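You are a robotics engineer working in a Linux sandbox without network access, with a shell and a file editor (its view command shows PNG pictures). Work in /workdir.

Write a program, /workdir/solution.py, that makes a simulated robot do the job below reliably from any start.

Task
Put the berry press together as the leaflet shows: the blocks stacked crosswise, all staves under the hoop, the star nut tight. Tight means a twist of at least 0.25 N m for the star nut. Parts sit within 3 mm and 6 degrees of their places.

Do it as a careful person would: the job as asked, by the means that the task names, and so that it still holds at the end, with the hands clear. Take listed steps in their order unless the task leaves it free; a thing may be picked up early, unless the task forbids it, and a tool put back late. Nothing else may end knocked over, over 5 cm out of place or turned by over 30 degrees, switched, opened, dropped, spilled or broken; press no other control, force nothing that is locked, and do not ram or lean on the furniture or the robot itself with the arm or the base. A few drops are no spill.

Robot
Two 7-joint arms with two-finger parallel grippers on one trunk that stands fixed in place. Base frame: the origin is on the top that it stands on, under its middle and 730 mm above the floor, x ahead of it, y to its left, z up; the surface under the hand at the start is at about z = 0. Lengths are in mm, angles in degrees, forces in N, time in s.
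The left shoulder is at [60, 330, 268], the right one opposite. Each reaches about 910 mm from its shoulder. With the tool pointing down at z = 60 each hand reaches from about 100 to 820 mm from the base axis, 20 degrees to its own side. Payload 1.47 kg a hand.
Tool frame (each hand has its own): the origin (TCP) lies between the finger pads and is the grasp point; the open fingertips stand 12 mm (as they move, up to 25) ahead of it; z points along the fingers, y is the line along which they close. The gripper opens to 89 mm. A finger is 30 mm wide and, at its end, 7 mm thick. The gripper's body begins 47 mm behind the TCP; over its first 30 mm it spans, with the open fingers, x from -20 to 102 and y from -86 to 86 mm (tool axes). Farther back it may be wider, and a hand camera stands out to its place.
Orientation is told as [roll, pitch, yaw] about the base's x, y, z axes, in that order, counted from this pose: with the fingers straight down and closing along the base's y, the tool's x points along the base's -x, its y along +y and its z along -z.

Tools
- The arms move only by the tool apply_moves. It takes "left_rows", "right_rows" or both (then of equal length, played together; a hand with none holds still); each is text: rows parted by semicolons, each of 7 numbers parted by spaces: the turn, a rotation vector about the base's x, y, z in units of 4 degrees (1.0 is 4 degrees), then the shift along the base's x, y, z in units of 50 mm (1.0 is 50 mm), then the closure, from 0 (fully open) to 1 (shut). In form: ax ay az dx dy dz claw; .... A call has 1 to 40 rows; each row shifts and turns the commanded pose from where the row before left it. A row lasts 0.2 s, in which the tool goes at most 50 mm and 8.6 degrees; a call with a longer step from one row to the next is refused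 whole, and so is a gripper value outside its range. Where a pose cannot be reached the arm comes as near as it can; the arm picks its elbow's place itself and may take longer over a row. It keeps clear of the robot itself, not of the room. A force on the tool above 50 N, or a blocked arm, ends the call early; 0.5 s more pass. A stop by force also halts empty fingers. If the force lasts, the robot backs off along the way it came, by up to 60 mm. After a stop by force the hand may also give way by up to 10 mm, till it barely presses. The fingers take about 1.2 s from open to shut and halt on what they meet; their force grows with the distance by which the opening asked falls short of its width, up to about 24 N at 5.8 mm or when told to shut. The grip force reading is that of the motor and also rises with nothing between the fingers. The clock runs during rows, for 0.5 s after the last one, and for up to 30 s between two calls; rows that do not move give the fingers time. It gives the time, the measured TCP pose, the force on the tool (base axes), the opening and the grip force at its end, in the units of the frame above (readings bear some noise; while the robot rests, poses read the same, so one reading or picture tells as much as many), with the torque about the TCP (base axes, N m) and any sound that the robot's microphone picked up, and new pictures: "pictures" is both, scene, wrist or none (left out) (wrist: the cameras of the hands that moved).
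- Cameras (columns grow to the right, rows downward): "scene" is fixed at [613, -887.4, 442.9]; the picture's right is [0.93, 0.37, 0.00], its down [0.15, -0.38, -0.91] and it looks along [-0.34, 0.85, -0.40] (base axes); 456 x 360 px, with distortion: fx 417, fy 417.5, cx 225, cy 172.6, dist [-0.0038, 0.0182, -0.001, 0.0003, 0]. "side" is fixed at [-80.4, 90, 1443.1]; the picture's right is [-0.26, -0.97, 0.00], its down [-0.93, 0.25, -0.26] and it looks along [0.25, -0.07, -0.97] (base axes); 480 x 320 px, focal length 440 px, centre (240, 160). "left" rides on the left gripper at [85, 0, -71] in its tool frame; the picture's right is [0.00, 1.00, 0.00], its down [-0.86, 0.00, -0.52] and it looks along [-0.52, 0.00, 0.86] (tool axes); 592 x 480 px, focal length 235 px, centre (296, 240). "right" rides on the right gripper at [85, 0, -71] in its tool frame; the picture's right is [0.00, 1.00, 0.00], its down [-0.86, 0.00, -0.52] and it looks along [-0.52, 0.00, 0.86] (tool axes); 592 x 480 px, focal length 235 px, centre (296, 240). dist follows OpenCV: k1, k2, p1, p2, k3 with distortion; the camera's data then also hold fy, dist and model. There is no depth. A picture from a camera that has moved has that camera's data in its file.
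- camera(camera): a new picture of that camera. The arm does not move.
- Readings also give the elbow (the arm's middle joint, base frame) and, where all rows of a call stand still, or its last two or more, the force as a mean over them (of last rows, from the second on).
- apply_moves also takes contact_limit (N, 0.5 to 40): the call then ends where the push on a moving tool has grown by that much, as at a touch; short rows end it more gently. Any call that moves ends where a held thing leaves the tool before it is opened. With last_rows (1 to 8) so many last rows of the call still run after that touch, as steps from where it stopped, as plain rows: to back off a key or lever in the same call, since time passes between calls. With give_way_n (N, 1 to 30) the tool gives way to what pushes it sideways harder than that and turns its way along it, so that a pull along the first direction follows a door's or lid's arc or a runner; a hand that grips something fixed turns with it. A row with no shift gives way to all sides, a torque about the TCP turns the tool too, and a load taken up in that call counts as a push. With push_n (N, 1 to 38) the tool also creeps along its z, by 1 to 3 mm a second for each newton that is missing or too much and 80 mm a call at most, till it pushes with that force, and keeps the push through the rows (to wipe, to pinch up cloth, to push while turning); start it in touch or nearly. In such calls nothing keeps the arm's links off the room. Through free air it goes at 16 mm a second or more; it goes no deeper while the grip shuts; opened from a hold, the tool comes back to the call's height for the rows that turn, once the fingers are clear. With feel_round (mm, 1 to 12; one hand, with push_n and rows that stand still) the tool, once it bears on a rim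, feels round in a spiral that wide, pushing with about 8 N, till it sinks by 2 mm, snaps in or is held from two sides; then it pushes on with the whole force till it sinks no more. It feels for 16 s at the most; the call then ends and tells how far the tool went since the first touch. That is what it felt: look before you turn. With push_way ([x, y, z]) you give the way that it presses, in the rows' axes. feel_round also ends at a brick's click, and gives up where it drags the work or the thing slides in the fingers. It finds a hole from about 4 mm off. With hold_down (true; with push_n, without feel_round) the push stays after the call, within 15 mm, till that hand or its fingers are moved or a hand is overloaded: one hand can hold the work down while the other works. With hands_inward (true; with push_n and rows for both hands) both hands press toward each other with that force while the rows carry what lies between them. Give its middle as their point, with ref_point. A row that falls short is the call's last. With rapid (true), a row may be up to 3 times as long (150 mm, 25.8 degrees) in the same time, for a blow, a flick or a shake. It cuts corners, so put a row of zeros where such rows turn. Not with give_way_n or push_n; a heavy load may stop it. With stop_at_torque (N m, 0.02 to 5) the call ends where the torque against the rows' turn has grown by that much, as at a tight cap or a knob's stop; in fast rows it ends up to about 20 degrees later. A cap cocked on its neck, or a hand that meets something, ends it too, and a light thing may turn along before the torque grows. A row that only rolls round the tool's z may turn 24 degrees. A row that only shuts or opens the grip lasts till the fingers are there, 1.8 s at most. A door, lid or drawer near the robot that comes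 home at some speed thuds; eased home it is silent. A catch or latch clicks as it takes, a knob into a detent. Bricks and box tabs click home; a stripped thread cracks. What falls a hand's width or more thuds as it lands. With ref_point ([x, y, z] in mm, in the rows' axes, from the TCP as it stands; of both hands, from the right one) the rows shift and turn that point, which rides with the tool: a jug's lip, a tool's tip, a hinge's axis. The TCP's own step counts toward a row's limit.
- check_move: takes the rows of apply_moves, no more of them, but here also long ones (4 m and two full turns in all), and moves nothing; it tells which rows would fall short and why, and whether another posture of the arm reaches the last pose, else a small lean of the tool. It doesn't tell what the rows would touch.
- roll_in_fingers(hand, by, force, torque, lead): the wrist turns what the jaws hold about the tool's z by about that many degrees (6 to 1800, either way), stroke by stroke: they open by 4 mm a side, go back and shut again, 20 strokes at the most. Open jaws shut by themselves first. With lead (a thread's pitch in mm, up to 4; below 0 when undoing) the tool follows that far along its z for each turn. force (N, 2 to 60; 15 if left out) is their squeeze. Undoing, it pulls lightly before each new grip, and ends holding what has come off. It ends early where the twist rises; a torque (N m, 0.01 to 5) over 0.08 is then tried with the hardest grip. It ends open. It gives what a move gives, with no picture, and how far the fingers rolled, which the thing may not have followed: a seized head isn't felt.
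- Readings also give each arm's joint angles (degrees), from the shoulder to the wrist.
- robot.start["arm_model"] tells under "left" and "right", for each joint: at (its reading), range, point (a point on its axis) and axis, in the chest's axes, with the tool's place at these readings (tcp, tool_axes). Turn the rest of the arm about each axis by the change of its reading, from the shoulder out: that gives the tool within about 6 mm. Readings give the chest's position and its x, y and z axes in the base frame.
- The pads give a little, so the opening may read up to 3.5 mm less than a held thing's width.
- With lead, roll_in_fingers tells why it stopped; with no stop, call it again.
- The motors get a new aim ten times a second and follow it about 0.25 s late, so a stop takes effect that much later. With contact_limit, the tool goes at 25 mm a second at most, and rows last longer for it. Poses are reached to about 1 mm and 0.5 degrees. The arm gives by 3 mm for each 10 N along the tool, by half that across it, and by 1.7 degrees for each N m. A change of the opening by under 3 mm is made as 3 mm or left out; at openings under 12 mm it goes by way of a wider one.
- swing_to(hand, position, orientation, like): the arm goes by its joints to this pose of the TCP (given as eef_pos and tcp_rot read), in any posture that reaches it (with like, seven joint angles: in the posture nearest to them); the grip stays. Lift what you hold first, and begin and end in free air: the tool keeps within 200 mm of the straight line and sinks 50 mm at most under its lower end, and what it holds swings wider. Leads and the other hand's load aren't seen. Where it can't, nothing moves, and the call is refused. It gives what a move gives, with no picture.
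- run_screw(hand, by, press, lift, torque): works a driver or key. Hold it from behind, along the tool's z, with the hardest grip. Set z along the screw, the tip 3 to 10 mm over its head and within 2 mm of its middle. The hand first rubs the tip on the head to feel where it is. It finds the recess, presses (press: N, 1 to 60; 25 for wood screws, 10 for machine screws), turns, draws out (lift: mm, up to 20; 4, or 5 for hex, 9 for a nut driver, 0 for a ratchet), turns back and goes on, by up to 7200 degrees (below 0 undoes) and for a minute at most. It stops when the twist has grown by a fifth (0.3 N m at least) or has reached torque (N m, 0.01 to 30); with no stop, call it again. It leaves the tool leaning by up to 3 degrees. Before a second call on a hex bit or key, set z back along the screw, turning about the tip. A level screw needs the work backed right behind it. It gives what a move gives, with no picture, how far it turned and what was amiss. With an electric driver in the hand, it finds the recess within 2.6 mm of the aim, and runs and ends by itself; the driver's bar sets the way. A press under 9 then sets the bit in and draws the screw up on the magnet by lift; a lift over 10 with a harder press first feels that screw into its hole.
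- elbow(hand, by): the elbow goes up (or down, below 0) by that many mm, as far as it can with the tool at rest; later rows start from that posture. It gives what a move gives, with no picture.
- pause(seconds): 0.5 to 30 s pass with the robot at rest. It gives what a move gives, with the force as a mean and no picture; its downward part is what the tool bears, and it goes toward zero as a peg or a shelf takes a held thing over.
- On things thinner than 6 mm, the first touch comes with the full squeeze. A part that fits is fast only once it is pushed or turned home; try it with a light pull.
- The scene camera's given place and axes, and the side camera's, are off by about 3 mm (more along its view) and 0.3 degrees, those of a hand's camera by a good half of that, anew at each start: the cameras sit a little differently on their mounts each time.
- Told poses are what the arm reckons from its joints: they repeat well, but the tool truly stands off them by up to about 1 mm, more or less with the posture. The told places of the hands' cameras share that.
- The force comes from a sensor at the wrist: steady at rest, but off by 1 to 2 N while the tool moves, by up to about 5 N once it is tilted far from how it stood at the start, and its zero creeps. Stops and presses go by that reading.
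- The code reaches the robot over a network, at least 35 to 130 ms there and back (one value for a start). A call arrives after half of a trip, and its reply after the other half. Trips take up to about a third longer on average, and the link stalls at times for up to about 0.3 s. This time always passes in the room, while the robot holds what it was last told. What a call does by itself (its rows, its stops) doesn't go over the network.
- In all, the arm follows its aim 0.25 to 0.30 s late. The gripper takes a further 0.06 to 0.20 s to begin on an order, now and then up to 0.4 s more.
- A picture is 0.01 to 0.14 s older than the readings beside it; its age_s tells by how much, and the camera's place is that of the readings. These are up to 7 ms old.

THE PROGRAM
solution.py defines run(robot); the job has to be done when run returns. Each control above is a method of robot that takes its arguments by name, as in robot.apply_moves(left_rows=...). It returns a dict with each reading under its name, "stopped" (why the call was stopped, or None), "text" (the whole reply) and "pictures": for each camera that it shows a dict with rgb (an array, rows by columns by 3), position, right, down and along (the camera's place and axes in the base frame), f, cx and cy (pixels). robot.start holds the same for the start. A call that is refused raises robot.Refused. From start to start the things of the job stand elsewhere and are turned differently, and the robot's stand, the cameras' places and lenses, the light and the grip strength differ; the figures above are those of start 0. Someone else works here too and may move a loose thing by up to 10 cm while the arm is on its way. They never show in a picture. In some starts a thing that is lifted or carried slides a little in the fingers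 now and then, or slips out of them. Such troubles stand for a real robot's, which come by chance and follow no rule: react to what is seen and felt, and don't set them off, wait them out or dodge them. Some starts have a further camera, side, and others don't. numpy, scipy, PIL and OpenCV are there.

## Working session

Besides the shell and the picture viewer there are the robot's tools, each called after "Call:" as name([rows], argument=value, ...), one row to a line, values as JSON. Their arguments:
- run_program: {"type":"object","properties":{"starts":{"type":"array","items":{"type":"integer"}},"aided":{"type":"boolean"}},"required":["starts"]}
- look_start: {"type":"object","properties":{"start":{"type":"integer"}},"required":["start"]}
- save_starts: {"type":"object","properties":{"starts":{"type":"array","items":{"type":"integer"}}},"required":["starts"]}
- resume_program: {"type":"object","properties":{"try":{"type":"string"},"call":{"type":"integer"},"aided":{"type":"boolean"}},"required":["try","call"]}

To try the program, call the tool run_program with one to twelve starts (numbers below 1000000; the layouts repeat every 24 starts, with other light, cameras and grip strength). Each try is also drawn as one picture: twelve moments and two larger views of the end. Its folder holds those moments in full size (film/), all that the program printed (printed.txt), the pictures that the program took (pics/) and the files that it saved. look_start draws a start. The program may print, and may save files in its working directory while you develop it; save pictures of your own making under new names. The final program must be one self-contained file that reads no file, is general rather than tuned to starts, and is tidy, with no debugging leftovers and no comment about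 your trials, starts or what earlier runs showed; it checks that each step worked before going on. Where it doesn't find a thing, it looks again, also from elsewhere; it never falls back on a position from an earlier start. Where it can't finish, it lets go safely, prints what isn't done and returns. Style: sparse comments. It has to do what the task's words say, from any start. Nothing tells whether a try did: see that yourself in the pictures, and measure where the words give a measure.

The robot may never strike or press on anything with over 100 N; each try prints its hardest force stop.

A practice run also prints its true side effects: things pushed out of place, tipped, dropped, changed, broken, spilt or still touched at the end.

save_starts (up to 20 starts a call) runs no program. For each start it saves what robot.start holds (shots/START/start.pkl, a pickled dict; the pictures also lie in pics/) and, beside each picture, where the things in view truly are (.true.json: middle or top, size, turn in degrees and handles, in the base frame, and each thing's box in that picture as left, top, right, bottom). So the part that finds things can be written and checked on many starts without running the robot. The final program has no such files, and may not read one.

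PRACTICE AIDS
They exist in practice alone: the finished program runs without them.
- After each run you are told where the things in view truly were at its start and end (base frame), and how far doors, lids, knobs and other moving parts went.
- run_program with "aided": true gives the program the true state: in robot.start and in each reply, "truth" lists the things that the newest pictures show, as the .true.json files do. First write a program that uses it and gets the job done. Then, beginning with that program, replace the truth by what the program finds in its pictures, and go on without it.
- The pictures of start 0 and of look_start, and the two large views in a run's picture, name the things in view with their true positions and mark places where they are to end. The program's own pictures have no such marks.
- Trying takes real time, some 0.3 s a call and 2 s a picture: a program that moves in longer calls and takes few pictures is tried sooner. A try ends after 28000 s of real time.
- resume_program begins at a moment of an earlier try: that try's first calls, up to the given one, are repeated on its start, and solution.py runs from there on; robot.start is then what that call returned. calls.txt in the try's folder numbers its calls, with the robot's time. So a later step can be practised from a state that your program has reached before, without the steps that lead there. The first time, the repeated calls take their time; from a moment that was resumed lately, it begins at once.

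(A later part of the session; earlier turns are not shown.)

```bash
cd /workdir && ./lg 056_start143 288 368 all | cut -c1-170 | sed 's/it found no way there; nothing moved//' | head -100
```

```text
 288   471  699    refine block (270.0 74.4 95.4) y-90.2 t0.1 sc0.48L moved (0.7 -0.1 -0.0) 0.2 ERR(1.0 -0.6 0.4) true y-90.0 t0 True
 288   471  699    press moved (0.1 0.2 0.0) 0.04 (289.8 75.0 8.5 0.1 0.2 -0.1)
 288   471  699   CHECK block (270.0 74.4 95.4) y-90.2 t0.1 sc0.48L seated (1.6 0.2) ERR(1.0 -0.6 0.4) true y-90.0 t0 
 288   471  702 PLAN upper blocks 2.8s block (18.8 -243.7 12.9) y-22.3 t180.0 sc0.70L right ASIDE to (214.4 265.4 20.9) gap 3.3 11.9 cost 46.4 1.5 18.2 w 74 op 83 81 tilt
 290   474  706       . apply l (276.5 74.6 197.0) (-0.2 -29.8 -179.9) F (0.7 0.5 0.5) op 86.1 j7 31 
 291   476  707       . swing l (269.4 470.5 350.2) (0.2 -0.2 -79.9) F (1.3 -0.3 0.8) op 86.1 j7 66 
 292   478  708       . apply r (270.0 -469.8 350.3) (-0.1 -0.1 79.8) F (0.2 -0.3 -0.1) op 82.7 j7 66 
 293   478  709    REFUSED swing_to 
 294   481  711       . swing r (222.7 -232.1 241.8) (-27.4 -13.2 -101.8) F (-0.1 -0.8 -0.8) op 82.7 j7 -52 
 295   481  711    REFUSED swing_to 
 296   483  712       . swing r (117.9 -193.9 210.0) (-40.6 22.1 -26.7) F (0.4 -1.6 -1.2) op 82.7 j7 -112 
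 297   483  713    REFUSED swing_to 
 298   484  713       . swing r (117.9 -193.7 259.9) (-40.4 22.0 -26.8) F (0.1 -1.6 -1.6) op 82.7 j7 -110 
 299   484  713    REFUSED swing_to 
 300   486  714       . swing r (117.7 -193.5 320.0) (-40.3 22.0 -26.8) F (0.2 -1.6 -1.3) op 82.7 j7 -108 
 301   486  714    REFUSED swing_to 
 302   487  715       . swing r (188.4 -194.0 260.1) (-40.8 22.2 -27.1) F (0.2 -1.7 -1.3) op 82.7 j7 -117 
 303   487  715    REFUSED swing_to 
 304   488  716       . swing r (117.3 -103.4 259.5) (-40.5 21.9 -26.4) F (0.3 -1.9 -1.3) op 82.7 j7 -104 
 305   488  716    REFUSED swing_to 
 306   490  718       . swing r (24.7 -228.2 373.3) (0.3 60.0 68.0) F (1.2 -1.9 -1.6) op 82.7 j7 -170 
 307   490  718    REFUSED swing_to 
 308   493  719       . swing r (117.8 -193.1 389.9) (-40.7 21.7 -27.0) F (0.3 -1.5 -1.4) op 82.7 j7 -106 
 308   493  719 TROUBLE no clear way for the right arm
 308   493  723 PLAN upper blocks 4.4s block (18.8 -243.7 12.9) y157.7 t0.0 sc0.70L right ASIDE to (294.3 325.5 20.9) gap 29.7 27.8 cost 11.4 8.6 4.9 w 22 op 44 34 tilt 4
 309   497  726       . apply r (117.5 -193.2 389.8) (-40.7 21.7 -26.8) F (0.2 -1.5 -1.5) op 44.1 j7 -106 
 310   503  730       . swing r (-20.7 -227.2 199.9) (-0.1 44.8 157.5) F (1.5 0.3 0.1) op 44.1 j7 167 
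 313   509  735       . apply r (-21.0 -227.7 82.6) (0.0 45.0 157.6) F (1.3 0.3 0.0) op 44.1 j7 172 
 314   509  735    refine block (18.5 -244.8 12.9) y157.1 t0.0 sc0.68L moved (-0.3 -1.1 -0.0) 0.6 ERR(-0.5 -0.8 -0.1) true y158.0 t0 
 315   512  738       . apply r (-21.3 -228.1 32.4) (0.0 45.0 157.2) F (1.3 0.1 -0.1) op 44.1 j7 175 
 316   514  739       . apply r (-21.2 -228.1 32.4) (0.0 45.0 157.2) F (1.2 0.3 0.1) op 22.1 j7 175 
 317   516  743       . apply r (-20.9 -228.2 201.4) (0.0 44.8 157.2) F (1.1 0.9 -0.7) op 22.5 j7 168 
 318   516  745    REFUSED swing_to 
 319   516  746    REFUSED swing_to 
 320   516  746    REFUSED swing_to 
 321   523  756       . swing r (-90.3 -228.0 331.3) (0.1 44.7 157.1) F (1.5 0.0 -0.2) op 22.5 j7 169 
 322   523  756    REFUSED swing_to 
 323   523  757    REFUSED swing_to 
 324   523  757    REFUSED swing_to 
 325   523  758    REFUSED swing_to 
 326   523  758    REFUSED swing_to 
 327   523  759    REFUSED swing_to 
 328   523  760    REFUSED swing_to 
 329   523  762    REFUSED swing_to 
 330   528  766       . swing r (-20.3 -137.7 250.9) (-0.2 44.6 157.0) F (1.5 0.1 0.0) op 22.5 j7 157 
 331   528  766    REFUSED swing_to 
 332   531  771       . swing r (-91.1 -228.8 252.0) (-0.3 44.7 157.1) F (1.6 -0.1 -0.3) op 22.5 j7 170 
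 333   531  772    REFUSED swing_to 
 333   531  772 TROUBLE no clear way for the right arm
 334   532  773       . apply r (-90.8 -228.4 251.9) (-0.2 44.7 157.1) F (1.7 0.1 -0.3) op 22.5 j7 170 
 334   532  773   REPLAN put 2
 335   536  781       . swing r (-90.8 -228.5 362.7) (-0.2 44.6 157.1) F (1.1 0.2 -0.2) op 22.5 j7 165 
 336   536  782    REFUSED swing_to 
 337   536  782    REFUSED swing_to 
 338   536  783    REFUSED swing_to 
 339   536  783    REFUSED swing_to 
 340   536  784    REFUSED swing_to 
 341   536  784    REFUSED swing_to 
 342   536  785    REFUSED swing_to 
 343   536  785    REFUSED swing_to 
 344   536  786    REFUSED swing_to 
 345   539  787       . swing r (-91.3 -228.3 433.2) (-0.2 44.6 157.0) F (1.6 0.4 -0.4) op 22.5 j7 163 
 346   539  788    REFUSED swing_to 
 347   539  788    REFUSED swing_to 
 348   539  789    REFUSED swing_to 
 349   539  790    REFUSED swing_to 
 350   539  790    REFUSED swing_to 
 350   539  790 TROUBLE no clear way for the right arm
 351   540  791       . apply r (-91.4 -228.2 432.8) (-0.2 44.7 157.1) F (1.5 0.3 -0.4) op 22.5 j7 163 
 351   540  791   REPLAN put 2
 352   540  793    REFUSED swing_to 
 353   540  793    REFUSED swing_to 
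 354   540  794    REFUSED swing_to 
 355   540  794    REFUSED swing_to 
 356   540  795    REFUSED swing_to 
 357   540  795    REFUSED swing_to 
 358   546  800       . swing r (330.4 -250.0 320.4) (0.1 0.0 173.8) F (0.2 -0.2 -0.1) op 22.5 j7 23 
 359   550  806       . swing r (257.4 265.8 200.9) (0.3 45.1 0.2) F (-1.1 -0.8 -1.3) op 22.5 j7 -117 
 361   550  807    load block (214.4 265.5 169.7) y0.3 t0.6 sc0.39L in hand (-8.4 -0.4 8.3) (0.0 -0.0 -0.6) ERR(-1.6 0.5 -6.3) true y2.0 t10
 362   557  815       . apply r (257.5 266.0 64.5) (-0.7 44.9 -1.0) F (-1.0 -1.1 -1.2) op 22.5 j7 -126 
 363   557  815    load block (214.5 265.4 33.2) y0.2 t0.2 sc0.43L in hand (0.1 -0.3 0.1) (0.0 -0.0 -0.4) ERR(-1.5 0.4 -5.8) true y1.0 t10
 364   558  816       . apply r (257.3 265.8 64.2) (-0.7 44.9 -1.0) F (-1.1 -1.0 -1.3) op 22.5 j7 -126 
 365   561  822       . apply r (257.3 266.1 52.1) (-0.7 44.9 -1.0) F (-1.0 -1.0 -1.2) op 22.1 j7 -127 stopped in row 12 (right hand): TOUCH
 365   561  822   LOWER  calls 1 height -0.1 side (0.0 0.0)
 366   562  825       . apply r (257.4 266.1 52.1) (-0.8 44.8 -1.0) F (-1.0 -1.0 -0.9) op 34.9 j7 -127 
 367   564  826       . apply r (257.8 267.0 102.7) (-0.7 44.8 -1.0) F (-1.0 -0.9 -0.9) op 34.9 j7 -124 
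 368   564  827    refine block (217.8 265.7 20.9) y1.2 t0.0 sc0.67L moved (3.5 0.2 0.0) 1.2 ERR(-0.2 -0.3 -0.1) true y1.0 t0 True
 368   564  827   CHECK block (217.8 265.7 20.9) y1.2 t0.0 sc0.67L aside  ERR(-0.2 -0.3 -0.1) true y1.0 t0 
 368   564  828 PLAN upper blocks 1.3s block (217.8 265.7 20.9) y1.2 t0.0 sc0.67L left final to (310.8 75.0 97.1) gap 24.8 5.1 cost 12.1 0.0 5.3 w 74 op 89.0 86 tilt 29 3
```

```bash
cd /workdir && cp /tmp/stub_full.py solution.py && cat solution.py && wc -l src/*.py && cat src/j_job.py
```

```text
exec(open('/workdir/harness.py').read())
ST['limit']=14; ST['back']=4
def run(robot): main(robot)
   111 src/a_base.py
   208 src/b_arm.py
   218 src/c_shapes.py
   293 src/d_vision.py
   256 src/e_search.py
   463 src/f_plan.py
   114 src/g_scene.py
   150 src/h_pilot.py
   296 src/i_watch.py
   328 src/j_job.py
  2437 total
# ---------------------------------------------------------------- the job

PATIENCE, MOST_SEARCHES = 30, 12
TIGHT, PITCH = 0.45, 1.75
PECKS = np.r_[[vec(0, 0, 0)], polar(1.4, (0, 180, 90, 270)), polar(2.8, (0, 180)),
              polar(2, (45, 135, 225, 315)), polar(2.8, (90, 270))]


class Job:
    def __init__(self, robot):
        self.robot, self.scene = robot, Scene()
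        self.arms = [Arm(robot, name) for name in HANDS]
        self.planner = Planner(self.arms, self.scene)
        self.pilot = Pilot(self.planner)
        self.watch = Watch(self.arms, self.scene, self.pilot)
        self.doubts, self.searches = [], collections.Counter()
        self.tries, self.tight = 0, False

    def work(self):
        self.watch.survey()
        attempts = collections.Counter()
        while self.scene.undone():
            progress = self.scene.progress
            attempts[progress] += 1
            if attempts[progress] > PATIENCE or self.searches[progress] > MOST_SEARCHES:
                raise Trouble(f'no headway with the {self.scene.undone()[0].name}')
            try:
                self.recover()
                if self.scene.undone():
                    self.step(self.scene.undone()[0])
            except Lost as lost:
                self.doubts.append(lost.things)
            except Trouble:
                pass

    def let_go(self):
        """Puts down what is still held and takes the hands away."""
        for arm in self.arms:
            for self.tries in range(1, 5):
                with contextlib.suppress(Trouble):
                    if arm.load and not arm.empty:
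                        self.put(arm, self.planner.put_down(arm, []))
        for arm in self.arms:
            with contextlib.suppress(Trouble):
                self.pilot.park(arm)

    def recover(self):
        """Notes what has slipped out of a hand, and finds what is no longer where it was."""
        for arm in self.arms:
            if arm.load:
                arm.grip(0)
                if arm.empty:
                    self.doubts.append([arm.load])
                    self.scene.things.remove(arm.load)
                    arm.load = None
        if self.doubts and not any(arm.load for arm in self.arms):
            first = self.searches[self.scene.progress] % len(ROUNDS)
            self.searches[self.scene.progress] += 1
            places = [thing.middle for things in self.doubts for thing in things]
            self.watch.find_missing(ROUNDS[first:] + ROUNDS[:first], places)
            self.doubts.clear()

    def step(self, stage):
        for arm in self.arms:
            if arm.load:
                self.tries += 1
                all_clear = not self.doubts and not self.scene.intruders(arm.load)
                wanted = all_clear and arm.load.shape is stage.shape and self.tries < 4
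                return self.put(arm, self.planner.put_down(arm, self.scene.goals(stage) if wanted else []))
        move, self.tries = self.plan(stage), 0
        self.approach(move)
        if isinstance(move, Shove):
            return self.shove(move)
        if isinstance(move, Drag):
            return self.drag(move)
        if stage.shape is NUT and norm(self.scene.press.pose.local(move.thing.pose.t) - NUT_ON_TIP * EZ) < 6:
            return self.run_down(move.arm, move.thing, stage.seats[0])
        self.pick(move)
        self.put(move.arm, move.put)

    def plan(self, stage):
        scene, planner = self.scene, self.planner
        things = [thing for thing in scene.all(stage.shape) if not thing.seat]
        if not things:
            raise Lost([])
        intruders = scene.intruders()
        for margin in (3, 1, -1):
            if intruders:
                move = planner.clear_press(intruders, stage, margin)
            else:
                move = planner.next_move(things, scene.goals(stage), margin)
            if move:
                return move
        for arm in self.arms:
            arm.shunned.clear()
        raise Lost(intruders or things)

    def approach(self, move):
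        """Brings the fingers down by the thing, after a close look at it."""
        arm, thing, way = move.arm, move.thing, move.pick
        thing.pose = way.pose
        self.pilot.make_way(arm)
        arm.grip(way.opening)
        with arm.trying(way.hand):
            self.pilot.fly(arm, way.top, way.joints)
            if not arm.reaches(backed_off(way.hand), way.hand):
                raise Trouble(f'the {thing.shape.name} is out of reach this way')
        views = [arm.look()]
        self.watch.confirm(arm, views[0])
        with arm.trying(way.hand):
            arm.go(backed_off(way.hand), contact_limit=8)
            views.append(arm.look())
            self.watch.refine(thing, views)
            hand = thing.pose @ way.grasp.pose
            if self.planner.space(arm, [thing]).gap(hand, way.grasp.width, way.opening) < min(0, way.gap - 1):
                raise Trouble(f'no room for the fingers at the {thing.shape.name}')
            arm.move(backed_off(hand, 35), backed_off(hand, 10), hand, pace=(5, 5, 2.5), contact_limit=4)
            if arm.pose.gap(hand)[0] > 3:
                raise Lost([thing])

    def shove(self, move):
        arm, thing = move.arm, move.thing
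        thing.pose, thing.moves = thing.pose.shifted(move.by - 4 * unit(move.by)), thing.moves + 1
        arm.shift(move.by, pace=4, contact_limit=6)
        back = arm.aim.shifted(-3 * unit(move.by))
        arm.go(back, backed_off(back), pace=(3, 10))
        self.check(arm, thing, None)

    def drag(self, move):
        """Slides the thing along under the fingertips, which go farther as they slip on it."""
        arm, thing, goal = move.arm, move.thing, move.goal
        arm.shift(-9 * EZ, pace=1.3, contact_limit=3)
        start = flat(*thing.pose.t, heading(thing.pose.R[:, 0]))
        end, hold = Pose((*goal.t[:2], start.t[2]), goal.R), start.inv() @ arm.aim
        arm.move(*(start.toward(end, share) @ hold for share in np.linspace(0, 3, 13)), pace=2, push_n=4)
        thing.pose, thing.level = start.toward(end, 0.7), True
        arm.move(backed_off(arm.aim), pace=8)
        arm.aim = arm.pose
        self.watch.audit(self.watch.press_views(arm))

    def pick(self, move):
        arm, thing, way = move.arm, move.thing, move.pick
        with arm.trying(way.hand):
            arm.grip(0)
            if not -5 < arm.opening - way.grasp.width < 3:
                arm.grip(way.opening)
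                raise Lost([thing])
        arm.load, arm.hold, arm.width, arm.taken = thing, arm.pose.inv() @ thing.pose, arm.opening, way
        arm.hold.t[1] = way.grasp.pose.inv().t[1]
        thing.seat, thing.moves = None, thing.moves + 1
        self.pilot.lift(arm)

    def put(self, arm, way):
        thing, stage, seat = arm.load, ASIDE, None
        if isinstance(way.pose, Goal):
            stage, seat = way.pose.stage, way.pose.seat
        screwed = seat and thing.shape is NUT
        way = wound_back(arm, way) if screwed else way
        with arm.trying(way.hand):
            self.pilot.fly(arm, way.top, way.joints)
            if not arm.reaches(way.hand):
                raise Trouble(f'the {thing.shape.name} cannot be put down this way')
        target = self.line_up(arm, way, stage)
        self.lower(arm, target, stage)
        if seat and not stage.guided:
            self.trim(arm, target)
        if screwed:
            self.start_thread(arm)
            self.run_down(arm, thing, seat)
        else:
            self.release(arm, way, target)
            self.check(arm, thing, seat)

    def line_up(self, arm, way, stage):
        """Brings the load over its place by sight, and gives the pose that it is to have there."""
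        thing, target = arm.load, way.pose.shifted(-EZ * stage.drop)
        in_press = self.scene.press.pose.inv() @ target
        space = self.planner.space(arm, [thing])
        for look in range(4):
            view = arm.look()
            self.watch.follow_load(arm, view)
            if stage is not ASIDE:
                target = self.watch.refine_press([view]) @ in_press
            elif not look and not self.doubts:
                self.watch.confirm(arm, view)
            hand = target @ arm.hold.inv()
            lowest = hand.shifted(EZ * stage.drop)
            if max(lowest.gap(way.hand)) > 2.5:
                if min(space.gap(lowest, way.grasp.width, way.opening), space.ground_gap(lowest, way.grasp.width)) < 0:
                    raise Trouble(f'the {thing.shape.name} has slid in the fingers')
            hover = hand.shifted(EZ * stage.hover)
            error = max(arm.aim.gap(hover))
            if error > 0.3 and not arm.move(hover, contact_limit=8):
                if stage is ASIDE and arm.pose.gap(hover)[0] < 15 * (1 + self.tries):
                    break
                self.doubts.append([thing] + [self.scene.press] * (stage is not ASIDE))
                raise Trouble(f'the {thing.shape.name} has met something too early')
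            if error < 2:
                break
        return target

    def lower(self, arm, target, stage):
        """Feels the load down into its place, trying all round where it catches on an edge."""
        tare, start = arm.force, arm.aim
        floor = start.t[2] - (arm.load.pose.t[2] - target.t[2]) - 25
        touches = []
        for peck in PECKS @ turn(EZ, heading(start.R[:, 0])).T:
            if touches:
                places = arm.aim.t, start.t + peck
                arm.go(*(Pose((*place[:2], max(touches) + 2.5), start.R) for place in places), pace=3)
            for _ in range(4):
                self.touch_down(arm, floor, 7 if touches and stage.guided else 3.5)
                side = (arm.force - tare) * (1, 1, 0)
                if norm(side) > 1.5:
                    arm.shift(unit(side) * min(1.5, norm(side) / 5))
                if arm.load.pose.t[2] - target.t[2] < stage.drop:
                    return
                touches.append(arm.pose.t[2])
                if touches[-1] > min(touches[:-1], default=np.inf) - 1 and norm(side) < 1.5:
                    break
            if not stage.guided:
                return
        self.doubts.append([self.scene.press, arm.load])
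        raise Trouble(f'the {arm.load.shape.name} does not go in')

    @staticmethod
    def touch_down(arm, floor, force=3.5):
        arm.shift(EZ * (floor - arm.aim.t[2]), pace=1.3, contact_limit=force)
        if arm.empty:
            raise Trouble(f'the {arm.load.shape.name} has slipped out')

    def trim(self, arm, target):
        """Sets the load down anew as long as the hand has come down beside its aim."""
        for _ in range(3):
            error = (target.t - arm.load.pose.t) * (1, 1, 0)
            if norm(error) < 0.8:
                return
            arm.move(arm.aim.shifted(2 * EZ), arm.aim.shifted(2 * EZ + 0.8 * error), pace=2, contact_limit=5)
            self.touch_down(arm, arm.aim.t[2] - 8)

    @staticmethod
    def release(arm, way, target):
        thing, arm.load = arm.load, None
        thing.pose, thing.level = Pose((*thing.pose.t[:2], target.t[2]), target.R), True
        arm.grip(way.opening)
        arm.go(backed_off(arm.aim, 24), backed_off(arm.aim), pace=(6, 13))

    def check(self, arm, thing, seat):
        """Looks how the thing has come to lie; from all round, if it is not plainly in its seat."""
        views, released = [arm.look()], thing.pose
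        if self.watch.review(thing, views) and thing.level:
            if not seat or np.less(misfit(thing, self.watch.refine_press(views) @ seat), GOOD_FIT).all():
                thing.seat = seat
                return
        thing.pose, thing.level = released, True
        if seat:
            self.watch.audit(self.watch.press_views(arm))
        if not seat or not self.watch.complete():
            raise Lost([thing])

    @staticmethod
    def start_thread(arm):
        """Turns the nut under a light push, and pulls to feel that it has caught."""
        quarters = [arm.aim.turned(turn(EZ, -by), arm.load.pose.t) for by in (90, 180, 270)]
        arm.move(*quarters, push_n=4, stop_at_torque=0.3)
        held_at = arm.pose.t[2]
        arm.shift(EZ * 5, pace=1, contact_limit=4)
        if arm.empty or arm.pose.t[2] > held_at + 3:
            raise Trouble('the star nut did not take the thread')

    def run_down(self, arm, nut, seat):
        """Screws the nut down and makes sure that it has come to bear."""
        home = self.scene.press.pose @ seat
        arm.load, nut.pose, nut.seat = None, home, seat
        for _ in range(3):
            for _ in range(6):
                arm.roll(900, torque=TIGHT, lead=PITCH)
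                if 'rose to the torque' in (arm.stopped or '') or 'shut on nothing' in (arm.stopped or ''):
                    break
            tight, grip = 'rose to the torque' in (arm.stopped or ''), arm.aim
            excess = self.feel_top(arm, home.t[2] + NUT_HEIGHT)
            if excess < -10:
                nut.seat = None
                raise Lost([nut])
            self.tight = tight and excess < 4
            if self.tight:
                return
            arm.grip(70)
            arm.go(grip, pace=3, contact_limit=8)
            if tight:
                arm.roll(-360, torque=2 * TIGHT, lead=-PITCH)
        arm.go(backed_off(arm.aim), pace=8)

    @staticmethod
    def feel_top(arm, height):
        """Touches what is under the hand with shut fingers, and tells how far that stands above a height."""
        arm.go(backed_off(arm.aim), pace=8)
        above = arm.aim
        arm.grip(0)
        arm.shift(EZ * (height - 12 + reach(0) - above.t[2]), pace=1.3, contact_limit=3)
        excess = arm.pose.t[2] - reach(0) - height
        arm.go(above, pace=8)
        return excess


def wound_back(arm, way):
    """The same way with the wrist turned back, so that it has nearly a whole turn ahead."""
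    sense = np.sign(arm.chain.forward(way.joints[None])[3][0, 6, 2])
    back = 150 - sense * way.joints[6]
    spin = turn(EZ, back), way.pose.t
    wound = Way(way.pose.turned(*spin), way.grasp, way.cost)
    wound.opening, wound.top = way.opening, way.top.turned(*spin)
    wound.joints = way.joints + sense * back * np.eye(7)[6]
    return wound


ASIDE = Stage('aside', None, [], 12, 0, guided=False)


def run(robot):
    job = Job(robot)
    try:
        job.work()
    except Trouble as trouble:
        print(f'Stopped: {trouble}.')
    job.let_go()
    undone = [stage.name for stage in job.scene.undone()] + ['tightening the star nut'] * (not job.tight)
    print('Not done: ' + ', '.join(undone) if undone else 'The press is put together and the star nut is tight.')
```

```bash
cd /workdir && cat src/i_watch.py src/g_scene.py src/h_pilot.py
```

```text
# ---------------------------------------------------------------- keeping watch

def station(x, y, pitch, yaw=0.0):
    R = hand_down(yaw, pitch)
    return Pose(vec(x, y, 330) - R @ CAMERA, R)


def stations(rows, ys, yaw):
    """A round of places to look from, there and back along the rows, on either side."""
    return [station(x, side * y, pitch, side * yaw) for side in (1, -1)
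            for k, (x, pitch) in enumerate(rows) for y in ys[::(-1) ** k]]


ROUNDS = [stations(((240, 35), (400, 12), (520, 25)), (410, 270, 130), 0),
          stations(((200, 40), (330, 30), (480, 15)), (480, 340, 200, 50), -30),
          stations(((280, 50), (420, -10)), (450, 300, 150, 20), 35)]
CALIBRATING_SIGHTS = (330, 0, 20), (230, 5, 30), (240, 35, -50), (230, 20, -110), (230, 10, 110), (320, 20, -60)
CHECKING_SIGHTS = (235, 25, -10), (235, 25, -90), (235, 25, -170), (235, -25, -90), (225, 0, -90)
TABLE = vec(-90, -600), vec(800, 600)
PRESS_FLOORS = 32, 43, 55, 81, 105, 125
CONVINCING_IN_PRESS = {STRAINER: 0.6, PLATE: 0.5, BLOCK: 0.42, STAVE: 0.45, NUT: 0.38}

SLID = vec(4, 4, 0.15, 0.01, 0.01, 4)
NUDGED = vec(2, 2, 0.4, 0.6, 0.6, 2)
ON_TIP = vec(0.3, 0.3, 2, 0.01, 0.01, 10)
STANDING = vec(3, 3, 0.6, 0.2, 0.2, 0.6)
LOOSE = vec(3, 3, 3, 4, 4, 4)
HELD = vec(0.6, 0.4, 0.5, 0.15, 0.2, 0.7)
SUNK = vec(0.6, 0.4, 2, 0.15, 0.3, 0.7)
TURNED = vec(1.2, 0.4, 2, 0.15, 2, 0.7)


def there(thing, doubt=1.0):
    return thing.score > doubt * (0.21 if thing.shape is NUT else 0.32)


class Watch:
    """Finds the things and keeps the scene up to date."""

    def __init__(self, arms, scene, pilot):
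        self.arms, self.scene, self.pilot = arms, scene, pilot
        self.reported = set()

    def others(self, thing):
        return [other for other in self.scene.things if other is not thing]

    def tour(self, poses, arm=None):
        """Views from these poses, or from higher up where there is no room."""
        views = []
        for pose in poses:
            looker = arm or self.arms[int(pose.t[1] < 0)]
            points = self.pilot.planner.space(looker).points
            lifted = (pose.shifted(lift * EZ) for lift in (0, 30, 60, 90))
            pose = next((pose for pose in lifted if hand_gap(points, pose, FULL_OPENING) > 20), None)
            if pose and self.pilot.visit(looker, raised(pose)):
                if looker.opening < FULL_OPENING - 5:
                    looker.grip(FULL_OPENING)
                if pose.t[2] < looker.aim.t[2] - 3:
                    looker.move(pose, contact_limit=8)
                views.append(looker.look())
        return views

    def round_press(self, arm, sights, height):
        """Views of the press, each from a distance, a slant and a bearing."""
        poses = []
        for distance, slant, bearing in sights:
            R = hand_down(bearing * arm.side, 23 - slant)
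            eye = self.scene.press.pose(height * EZ) - distance * turn(EZ, bearing * arm.side) @ turn(EY, -slant) @ -EZ
            poses.append(Pose(eye - R @ CAMERA, R))
        return self.tour(poses, arm)

    def press_views(self, arm=None):
        arm = arm or self.arms[int(self.scene.press.pose.t[1] < 0)]
        return self.round_press(arm, CHECKING_SIGHTS, 85)

    def survey(self):
        """Finds the press, calibrates the cameras on it, and finds the tall leaflet before going near it."""
        scene, views = self.scene, []
        outer = [pose for pose in ROUNDS[0] if pose(CAMERA)[0] > 450]
        for poses in ROUNDS:
            views += self.tour([pose for pose in poses if pose(CAMERA)[0] < 450])
            scene.things += self.find_press(Search(views, TABLE))
            if not scene.missing(PRESS):
                break
        else:
            raise Trouble('the press was not found')
        close = [view for arm in self.arms[::-1] for view in self.round_press(arm, CALIBRATING_SIGHTS, RING_TOP)]
        calibrate([scene.press], views + close, [], [LEVEL])
        self.search(Search(views, TABLE), [BOARD])
        for poses in [outer] + ROUNDS[1:]:
            views += self.tour(poses)
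            self.search(Search(views, TABLE), [UNDERLAY])
            if not scene.missing(UNDERLAY):
                break
        else:
            raise Trouble('the mat was not found')
        for board in scene.all(BOARD):
            fit(board, views, spans=(12, 10, 8, 6, 4, 3, 2, 2))
        balance(views, scene.mat)
        found = self.search(self.over_table(views))
        things = [thing for thing in scene.things if thing.shape is not STAND]
        scene.shift_press(scene.press.pose)
        scene.mat.pose.t[2] = 0
        spreads = [SLIDING if thing.shape in (PRESS, UNDERLAY) else ANY for thing in things]
        calibrate(things, views + close, scene.things, spreads)
        for thing in found:
            self.settle(thing, views)
        if not self.complete():
            self.find_missing(ROUNDS[1:], views=views)

    def find_press(self, search):
        """The press, turned so that its spout matches too."""
        found = search.find(PRESS, 1, self.scene.all(STAND))
        rivals = [Thing(PRESS, press.pose @ spin) for press in found for spin in spins(36)]
        for rival in rivals:
            fit(rival, search.views, (), LEVEL, (4, 3, 2))
        return sorted(rivals, key=lambda rival: rival.score)[-1:]

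    def complete(self):
        return not any(self.scene.missing(shape) for shape in (RACK, BOARD, *PARTS))

    def over_table(self, views):
        middle = self.scene.mat.pose.t[:2]
        return Search(views, (middle - (400, 510), middle + (345, 510)))

    def search(self, search, shapes=(RACK, BOARD, *PARTS), hints=()):
        """Adds the missing things that the search turns up."""
        scene, count = self.scene, len(self.scene.things)
        for shape in shapes:
            if scene.missing(shape) and len(search.views) > 2:
                scene.things += search.find(shape, scene.missing(shape), scene.things, hints)
        return scene.things[count:]

    def settle(self, thing, views):
        """Refines the pose, and lays the thing level if it looks so."""
        others = self.others(thing)
        fit(thing, views, others, LOOSE, (3, 2, 2))
        if thing.shape is BLOCK:
            polish(thing, views, others)
        sunk = (self.scene.ground(thing.skin, 4) - thing.skin[:, 2]).max()
        if sunk > 0.5:
            thing.pose = thing.pose.shifted(EZ * (sunk - 0.5))
            fit(thing, views, others, SLID, (3, 2, 2))
        righting = lying(thing.pose.R) @ thing.pose.R.T
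        thing.level = False
        if norm(rotvec(righting)) < 6:
            rival = Thing(thing.shape, thing.pose.turned(righting, thing.middle))
            drop = rival.skin[:, 2].min() - self.scene.ground(rival.skin).max()
            rival.pose = rival.pose.shifted(-EZ * drop * (abs(drop) < 4))
            fit(rival, views, others, SLID, (3, 2, 2))
            if rival.score > thing.score - (0.1 if thing.shape is NUT else 0.025):
                thing.pose, thing.score, thing.level = rival.pose, rival.score, True

    def gone(self, things, views, doubt=1.0):
        """Those of the things that these views should show, and don't."""
        gone = []
        for thing in things:
            near = [view for view in views if norm(view.pose.t - thing.middle) < 400]
            if near and not thing.seat and thing.shape not in (STAND, UNDERLAY, BOARD):
                probe = Thing(thing.shape, thing.pose)
                match = fit(probe, near, self.others(thing), NUDGED, (3, 2, 2))
                if match.coverage > 0.3 and not there(probe, doubt):
                    gone.append(thing)
        return gone

    def confirm(self, arm, view):
        """Makes sure that nothing under the hand has been moved."""
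        if arm.load:
            view.mask(arm.load.skin)
        near = [thing for thing in self.scene.parts if norm((thing.middle - arm.pose.t)[:2]) < 200
                and thing is not arm.load and (thing, thing.moves) not in self.reported]
        gone = self.gone(near, [view], 0.7)
        if gone:
            self.reported.update((thing, thing.moves) for thing in gone)
            raise Lost(gone)

    def refine(self, thing, views):
        """Refines the pose, also from a little nearer and farther, which looks much the same."""
        others, sideways = self.others(thing), np.cross(views[-1].tool.R[:, 1], EZ)
        rivals = [Thing(thing.shape, thing.pose.shifted(by * sideways)) for by in (0, -7, 7)]
        matches = [fit(rival, views, others, SLID if thing.level else NUDGED, (6, 5, 4, 3, 2, 2)) for rival in rivals]
        best = matches[np.argmax([max(0.45, rivals[0].score + 0.05), rivals[1].score, rivals[2].score])]
        thing.score = best.thing.score
        if there(thing):
            thing.pose = best.thing.pose
        elif best.coverage > 0.15:
            raise Lost([thing])

    def review(self, thing, views):
        """Refines the pose, also if the thing has tilted; false if it is not there."""
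        others, rival = self.others(thing), Thing(thing.shape, thing.pose)
        fit(thing, views, others, SLID if thing.level else NUDGED, (5, 4, 3, 2, 2))
        fit(rival, views, others, ANY, (8, 8, 6, 4, 3, 2, 2))
        if rival.score > max(thing.score + 0.12, 0.45) and max(misfit(rival, thing.pose)) > 3.5:
            thing.pose, thing.score, thing.level = rival.pose, rival.score, False
        return there(thing, 0.8)

    def refine_press(self, views):
        """The pose of the press as these views show it."""
        press = self.scene.press
        probe = Thing(PRESS, press.pose)
        fit(probe, views, self.others(press), STANDING, (5, 4, 3, 2, 2))
        if not there(probe):
            raise Lost([press])
        self.scene.shift_press(probe.pose)
        return probe.pose

    def follow_load(self, arm, view):
        """Finds how the load sits in the fingers, also after it has slid or turned between the pads."""
        thing, tool = arm.load, view.tool
        others, start, closing = self.others(thing), thing.pose, tool.R[:, 1]
        pads = tool(EZ * (reach(arm.opening) - 10))

        def held(pose, spread, spans):
            match = fit(Thing(thing.shape, pose), [view], others, spread, spans, tool.R)
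            return match.thing, match.score_across(closing) + match.thing.score if len(match.index) >= 10 else np.nan

        best, firm = held(start, HELD, (6, 5, 4, 3, 2, 2))
        if firm < 0.9:
            downs, worth = (-EZ, -tool.R @ arm.taken.hand.R[2]), 0
            tilts = range(-52, 53, 4) if norm(np.cross(thing.middle - pads, EZ)) > 4 else range(-6, 7, 3)
            for down, depth, tilt in itertools.product(downs[:1 + (angle(*downs) > 8)], range(0, 21, 3), tilts):
                pose = start.turned(turn(closing, tilt), pads).shifted(depth * down)
                rival, score = held(pose, TURNED if tilt else SUNK, (5, 3, 2))
                value = score - 0.25 * bool(tilt) - 0.15 * abs(tilt) / tilts.stop
                if score > (max(0.95, 1.75 * firm) if tilt else max(0.88, firm + 0.25)) and value > worth:
                    best, worth = rival, value
        thing.pose, thing.score = best.pose, best.score
        arm.hold = tool.inv() @ thing.pose

    def audit(self, views):
        """Looks in the press for missing parts, and checks those that lie open there."""
        scene, press = self.scene, self.refine_press(views)
        self.search_press(views, press)
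        gone = [thing for thing in scene.exposed()
                if len(Match(thing, views, scene.things).index) > 60 and not self.review(thing, views)]
        if gone:
            scene.things = [thing for thing in scene.things if thing not in gone]
            self.search_press(views, press)
        scene.assign_seats(press)

    def search_press(self, views, press):
        """Adds the missing parts that lie in the press; one that may as well lie in a seat is taken to."""
        stage, middle = self.scene.undone()[0], press.t[:2]
        if stage.shape is NUT and self.scene.missing(NUT):
            self.search_spindle(views, press)
        seated = [Thing(stage.shape, press @ seat) for seat in self.scene.open_seats(stage)]
        search = Search(views, (middle - 125, middle + 125), PRESS_FLOORS, CONVINCING_IN_PRESS)
        for thing in self.search(search, PARTS, seated):
            self.settle(thing, views)
        for thing, rival in itertools.product(self.scene.intruders(), seated):
            if thing.shape is rival.shape and np.less(misfit(thing, rival.pose), (8, 15)).all():
                fit(rival, views, self.others(thing), SLID)
                if rival.score > thing.score - 0.025:
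                    thing.pose, thing.score, thing.level = rival.pose, rival.score, True

    def search_spindle(self, views, press):
        """Adds the nut if it sits on the tip of the spindle."""
        rivals = [Thing(NUT, press @ flat(0, 0, NUT_ON_TIP, yaw)) for yaw in range(0, 60, 15)]
        for rival in rivals:
            fit(rival, views, self.scene.things, ON_TIP)
        nut = max(rivals, key=lambda rival: rival.score)
        if there(nut, 1.15):
            nut.level = True
            self.scene.things.append(nut)

    def follow_leaflet(self, views):
        for board in self.scene.all(BOARD):
            rate(board, views, self.others(board))
            for rival in self.over_table(views).find(BOARD, 1, self.others(board)) if board.score < 0.5 else ():
                if rival.score > board.score + 0.2:
                    board.pose = rival.pose

    def find_missing(self, rounds, places=(), views=()):
        """Looks for what has moved or is missing, from one round of places after the other.

        Things at the given places, and in later rounds all poor matches, have to prove themselves anew.
        """
        scene, views, doubted = self.scene, list(views), []
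        for k, poses in enumerate(rounds):
            views += self.tour(poses)
            self.follow_leaflet(views)
            gone = self.gone(scene.things, views)
            for press in self.find_press(Search(views, TABLE)) if scene.press in gone else ():
                scene.shift_press(press.pose)
            doubted += [thing for thing in scene.parts if not thing.seat and thing not in scene.intruders()
                        and (thing.score < 0.6 if k else any(norm(place - thing.middle) < 60 for place in places))]
            scene.things = [thing for thing in scene.things if thing not in gone + doubted or thing.shape is PRESS]
            for thing in self.search(self.over_table(views), hints=doubted + gone):
                self.settle(thing, views)
                thing.moves = max((old.moves for old in doubted if norm(old.middle - thing.middle) < 40), default=0)
            by_press = any(norm((place - scene.press.pose.t)[:2]) < 170 for place in places)
            if not k and (by_press or not self.complete()):
                self.audit(self.press_views())
            if self.complete():
                return
# ---------------------------------------------------------------- the scene

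class Stage:
    """One step of the leaflet, with seats in the press's frame.

    A part is lined up at hover over its seat and let go no higher than drop. A guided one has to enter something.
    """

    def __init__(self, name, shape, seats, hover, drop=2.5, guided=True):
        self.name, self.shape, self.seats = name, shape, seats
        self.hover, self.drop, self.guided = hover, drop, guided


class Goal(Pose):
    """Where a part is let go over its seat."""

    def __init__(self, pose, stage, seat):
        super().__init__(pose.t + stage.drop * EZ, pose.R)
        self.stage, self.seat = stage, seat


BLOCK_OFFSET = 21.0
SLOTS = [flat(*polar(SLOT_RADIUS, a, SLOT_FLOOR + 50), a + 90) for a in range(0, 360, 36)]
STAGES = [Stage('strainer', STRAINER, [flat(0, 0, SLOT_FLOOR)], 104, 4),
          Stage('half plates', PLATE, [flat(0, 0, 31.6, yaw) for yaw in (-90, 90)], 23, 10.3),
          Stage('lower blocks', BLOCK, [flat(0, y, 60.6) for y in both_ways(BLOCK_OFFSET)], 10, guided=False),
          Stage('upper blocks', BLOCK, [flat(x, 0, 86.6, 90) for x in both_ways(BLOCK_OFFSET)], 10, guided=False),
          Stage('thrust disc', DISC, [flat(0, 0, 99.6)], 32, 5),
          Stage('staves', STAVE, SLOTS, 21, 5),
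          Stage('hoop', HOOP, [flat(0, 0, SLOT_FLOOR + 85)], 22, 5),
          Stage('star nut', NUT, [flat(0, 0, 109.6)], 22, 14.5)]
GOOD_FIT, ALLOWED_FIT = (2.2, 4.5), (3.5, 6.5)
INNER_TABLE = vec(295, 330, np.inf)
PARTS = (HOOP, STRAINER, DISC, PLATE, BLOCK, STAVE, NUT)


class Scene:
    def __init__(self):
        self.things = [Thing(STAND, Pose())]

    def all(self, shape):
        return [thing for thing in self.things if thing.shape is shape]

    def missing(self, shape):
        return shape.count - len(self.all(shape))

    @property
    def press(self):
        return self.all(PRESS)[0]

    @property
    def mat(self):
        return self.all(UNDERLAY)[0]

    @property
    def parts(self):
        return [thing for thing in self.things if thing.shape in PARTS]

    @property
    def progress(self):
        return sum(bool(thing.seat) for thing in self.things)

    def ground(self, points, inset=0.0):
        return MAT * (np.abs(self.mat.pose.local(points)[..., :2]) < MAT_HALF - inset).all(-1)

    def inward(self, points):
        """The shifts that take these points well inside the table's edge."""
        mat = self.mat.pose if self.all(UNDERLAY) else Pose((345, 0, 0))
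        places = mat.local(points)
        return (np.clip(places, -INNER_TABLE, INNER_TABLE) - places) @ mat.R.T

    def open_seats(self, stage):
        return [seat for seat in stage.seats if not any(thing.seat is seat for thing in self.things)]

    def undone(self):
        return [stage for stage in STAGES if self.open_seats(stage)]

    def goals(self, stage):
        return [Goal(self.press.pose @ seat @ spin, stage, seat)
                for seat in self.open_seats(stage) for spin in SPINS[stage.shape]]

    def intruders(self, but=None):
        """The parts that lie in the press, but not in a seat; the topmost first."""
        inside = [thing for thing in self.parts
                  if not thing.seat and thing is not but and norm(self.press.pose.local(thing.skin)[:, :2]).min() < 82]
        return sorted(inside, key=lambda thing: -thing.middle[2])

    def exposed(self):
        """The parts in the press that lie open to view and can have been knocked out of place."""
        k, intruders = STAGES.index(self.undone()[0]), self.intruders()
        seats = STAGES[k].seats
        if STAGES[k - 1].shape in (BLOCK, STAVE) and not any(thing.shape is HOOP for thing in intruders):
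            seats = seats + STAGES[k - 1].seats
        return [thing for thing in self.parts if thing.seat in seats] + intruders

    def assign_seats(self, press):
        """Counts an exposed part as seated if it lies in a seat, and the steps before are done."""
        former = {thing: thing.seat for thing in self.exposed()}
        for thing in former:
            thing.seat = None
        for stage in self.undone():
            for seat, thing in itertools.product(self.open_seats(stage), former):
                limits = ALLOWED_FIT if former[thing] is seat else GOOD_FIT
                if thing.shape is stage.shape and np.less(misfit(thing, press @ seat), limits).all():
                    thing.seat = seat
            if self.open_seats(stage):
                return

    def shift_press(self, pose):
        pose = flat(*pose.t[:2], MAT, heading(pose.R[:, 0]))
        change, self.press.pose = pose @ self.press.pose.inv(), pose
        for thing in self.things:
            if thing.seat:
                thing.pose = change @ thing.pose
# ---------------------------------------------------------------- getting about

class Roadmap:
    """Roomy postures by way of which an arm may swing to an end, and what each swing between them costs."""

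    DETOURS = vec((0, 0, 0), (0, 0, 50), (0, 0, 110), (0, 0, 180), (-70, 0, 50), (70, 0, 50), (-70, 0, 130),
                  (-140, 0, 50), (140, 0, 50), (0, -90, 50), (0, 90, 50))
    ROOM = vec(28, 20, CRUISE - 15)[:, None]
    EFFORT = vec(1, 1, 1, 1, 0.6, 0.6, 0.3)

    def __init__(self, space, end):
        self.space, arm = space, space.arm
        stops = self.stops(np.linspace(arm.joints, end, 5))
        stops = stops[(self.gaps(stops)[0] > self.ROOM - 5).all(0)]
        self.postures = np.r_[[arm.joints], stops, [end]]
        self.here, self.end = 0, len(self.postures) - 1
        tolls = 40 + norm(space.scene.inward(arm.chain.forward(self.postures)[0])) * (3 if arm.load else 1)
        self.costs = tolls + norm((self.postures[:, None] - self.postures) * self.EFFORT)

    def stops(self, direct):
        """Postures beside the direct way, and easy ones over the mat with the wrist rolled as on that way."""
        arm = self.space.arm
        poses = [arm.chain.pose(posture).shifted(by) for posture in direct for by in self.DETOURS]
        beside, reached = arm.chain.solve(poses, np.repeat(direct, len(self.DETOURS), 0))
        hubs = [Pose((330, y * arm.side, z), DOWN) for y in (100, 250) for z in (250, 320)]
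        easy = [np.r_[hub[:6], roll] for hub in arm.chain.solve(hubs)[0] for roll in direct[::2, 6]]
        return np.r_[beside[reached], easy, [arm.home_joints]]

    def gaps(self, postures):
        """The room round the hand, round the links and under the hand in each posture, and the hand's points."""
        space, arm = self.space, self.space.arm
        t, R, _, _ = arm.chain.forward(postures)
        skin = np.r_[np.zeros((1, 3)), hand_corners(arm.opening).reshape(-1, 3), arm.carried[::15]]
        skin = skin @ R.transpose(0, 2, 1) + t[:, None]
        room = space.tall.query(skin, distance_upper_bound=80)[0].min(1)
        for k in np.flatnonzero(room < 80):
            room[k] = min(room[k], hand_gap(space.tall.data, Pose(t[k], R[k]), arm.opening))
        return np.array([np.minimum(room, 30), space.link_gap(postures), skin[..., 2].min(1)]), skin

    def clear(self, leg):
        """Whether there is room when the joints turn evenly along this leg; less is asked near its ends."""
        start, end = self.postures[list(leg)]
        gaps, skin = self.gaps(np.linspace(start, end, 4 + int(np.abs(end - start).max() / 4)))
        travel = norm(skin[:, None] - skin[[0, -1]]).max(2)
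        near_ends = (gaps[:, None, [0, -1]] - 4 + travel / 12).min(2)
        bulge = cKDTree(np.linspace(skin[0, 0], skin[-1, 0], 20)).query(skin[:, 0])[0].max()
        return bulge < 190 and (gaps >= np.minimum(near_ends, self.ROOM)).all()

    def next_stop(self):
        """The first stop of the cheapest route that is clear all the way, if there is one."""
        for _ in range(250):
            onward = dijkstra(self.costs.T, indices=self.end, return_predecessors=True)[1]
            if onward[self.here] < 0:
                break
            route = [self.here]
            while route[-1] != self.end:
                route.append(onward[route[-1]])
            blocked = next(itertools.filterfalse(self.clear, zip(route, route[1:])), None)
            if not blocked:
                return route[1]
            self.costs[blocked] = np.inf
        return None

    def follow(self, pose):
        """Swings the arm to its end, at which the hand has this pose; false if no way is found."""
        arm = self.space.arm
        for _ in range(16):
            stop = self.next_stop()
            if stop is None:
                break
            if not arm.swing(pose if stop == self.end else arm.chain.pose(self.postures[stop]), self.postures[stop]):
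                self.costs[self.here, stop] = np.inf
            elif stop == self.end:
                return True
            else:
                self.costs[:, self.here] = np.inf
                self.here, self.postures[stop] = stop, arm.joints
        return False


class Pilot:
    """Takes one arm at a time through free air, while the other waits out of the way."""

    def __init__(self, planner):
        self.planner = planner

    def lift(self, arm):
        """Lifts the load. From near the table's edge it is first taken inward, as low as there is room."""
        loose, near = backed_off(arm.aim, 24), backed_off(arm.aim)
        inward = self.planner.scene.inward(arm.load.middle)
        for low in (loose, near, near.shifted(40 * EZ)) if norm(inward) > 20 else ():
            over = low.shifted(inward)
            path = low, over, raised(over, arm.carried)
            if self.planner.space(arm, [arm.load]).gap_along(path) > 8 and arm.reaches(*path):
                arm.go(loose, low, pace=(6, 15))
                arm.go(over, contact_limit=8)
                return arm.go(path[-1], pace=25)
        arm.go(loose, near, raised(near, arm.carried), pace=(6, 15, 25))

    @staticmethod
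    def rise(arm):
        """Lifts the hand over everything on the mat: straight up, else aslant, else in another posture."""
        top = raised(arm.aim, arm.carried)
        height = top.t[2] - arm.aim.t[2]
        if height <= 8:
            return
        if arm.reaches(top):
            return arm.go(top)
        outward = heading(top.t - arm.chain.points[0])
        for (by, lift), bearing in itertools.product(((12, 50), (25, 50), (30, 25), (55, 35)), (0, 60, -60, 180)):
            aside = polar(by, outward + bearing)
            path = arm.aim.shifted(aside + EZ * min(lift, height)), top.shifted(aside)
            if arm.reaches(*path, pace=(8, 25)):
                return arm.go(*path, pace=(8, 25), contact_limit=10)
        if not arm.swing(top, arm.chain.solve([top])[0][0]):
            arm.go(top)

    def park(self, arm):
        self.rise(arm)
        if not self.swing(arm, arm.home, arm.home_joints):
            raise Trouble(f'no clear way back for the {arm.name} arm')

    def make_way(self, arm):
        for other in self.planner.arms:
            if other is not arm:
                self.park(other)
        self.rise(arm)

    def fly(self, arm, pose, joints):
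        self.make_way(arm)
        if not self.swing(arm, pose, joints):
            raise Trouble(f'no clear way for the {arm.name} arm')

    def visit(self, arm, pose):
        """Takes the empty hand to a pose in whatever posture; false if that is out of reach."""
        self.make_way(arm)
        points = self.planner.space(arm).points
        path = [arm.aim.toward(pose, share) for share in np.linspace(0.1, 0.9, 9)]
        if all(hand_gap(points, step, FULL_OPENING) > 20 for step in path) and arm.reaches(pose):
            if not arm.move(pose, pace=40):
                raise Trouble(f'the {arm.name} hand was stopped on its way')
            if max(arm.pose.gap(pose)) < 5:
                return True
        (joints,), (reached,) = arm.chain.solve([pose])
        return reached and self.swing(arm, pose, joints)

    def swing(self, arm, pose, joints):
        if max(arm.pose.gap(pose)) < 2:
            return True
        return Roadmap(self.planner.space(arm, [arm.load], SELF_GAP - 18), joints).follow(pose)
```

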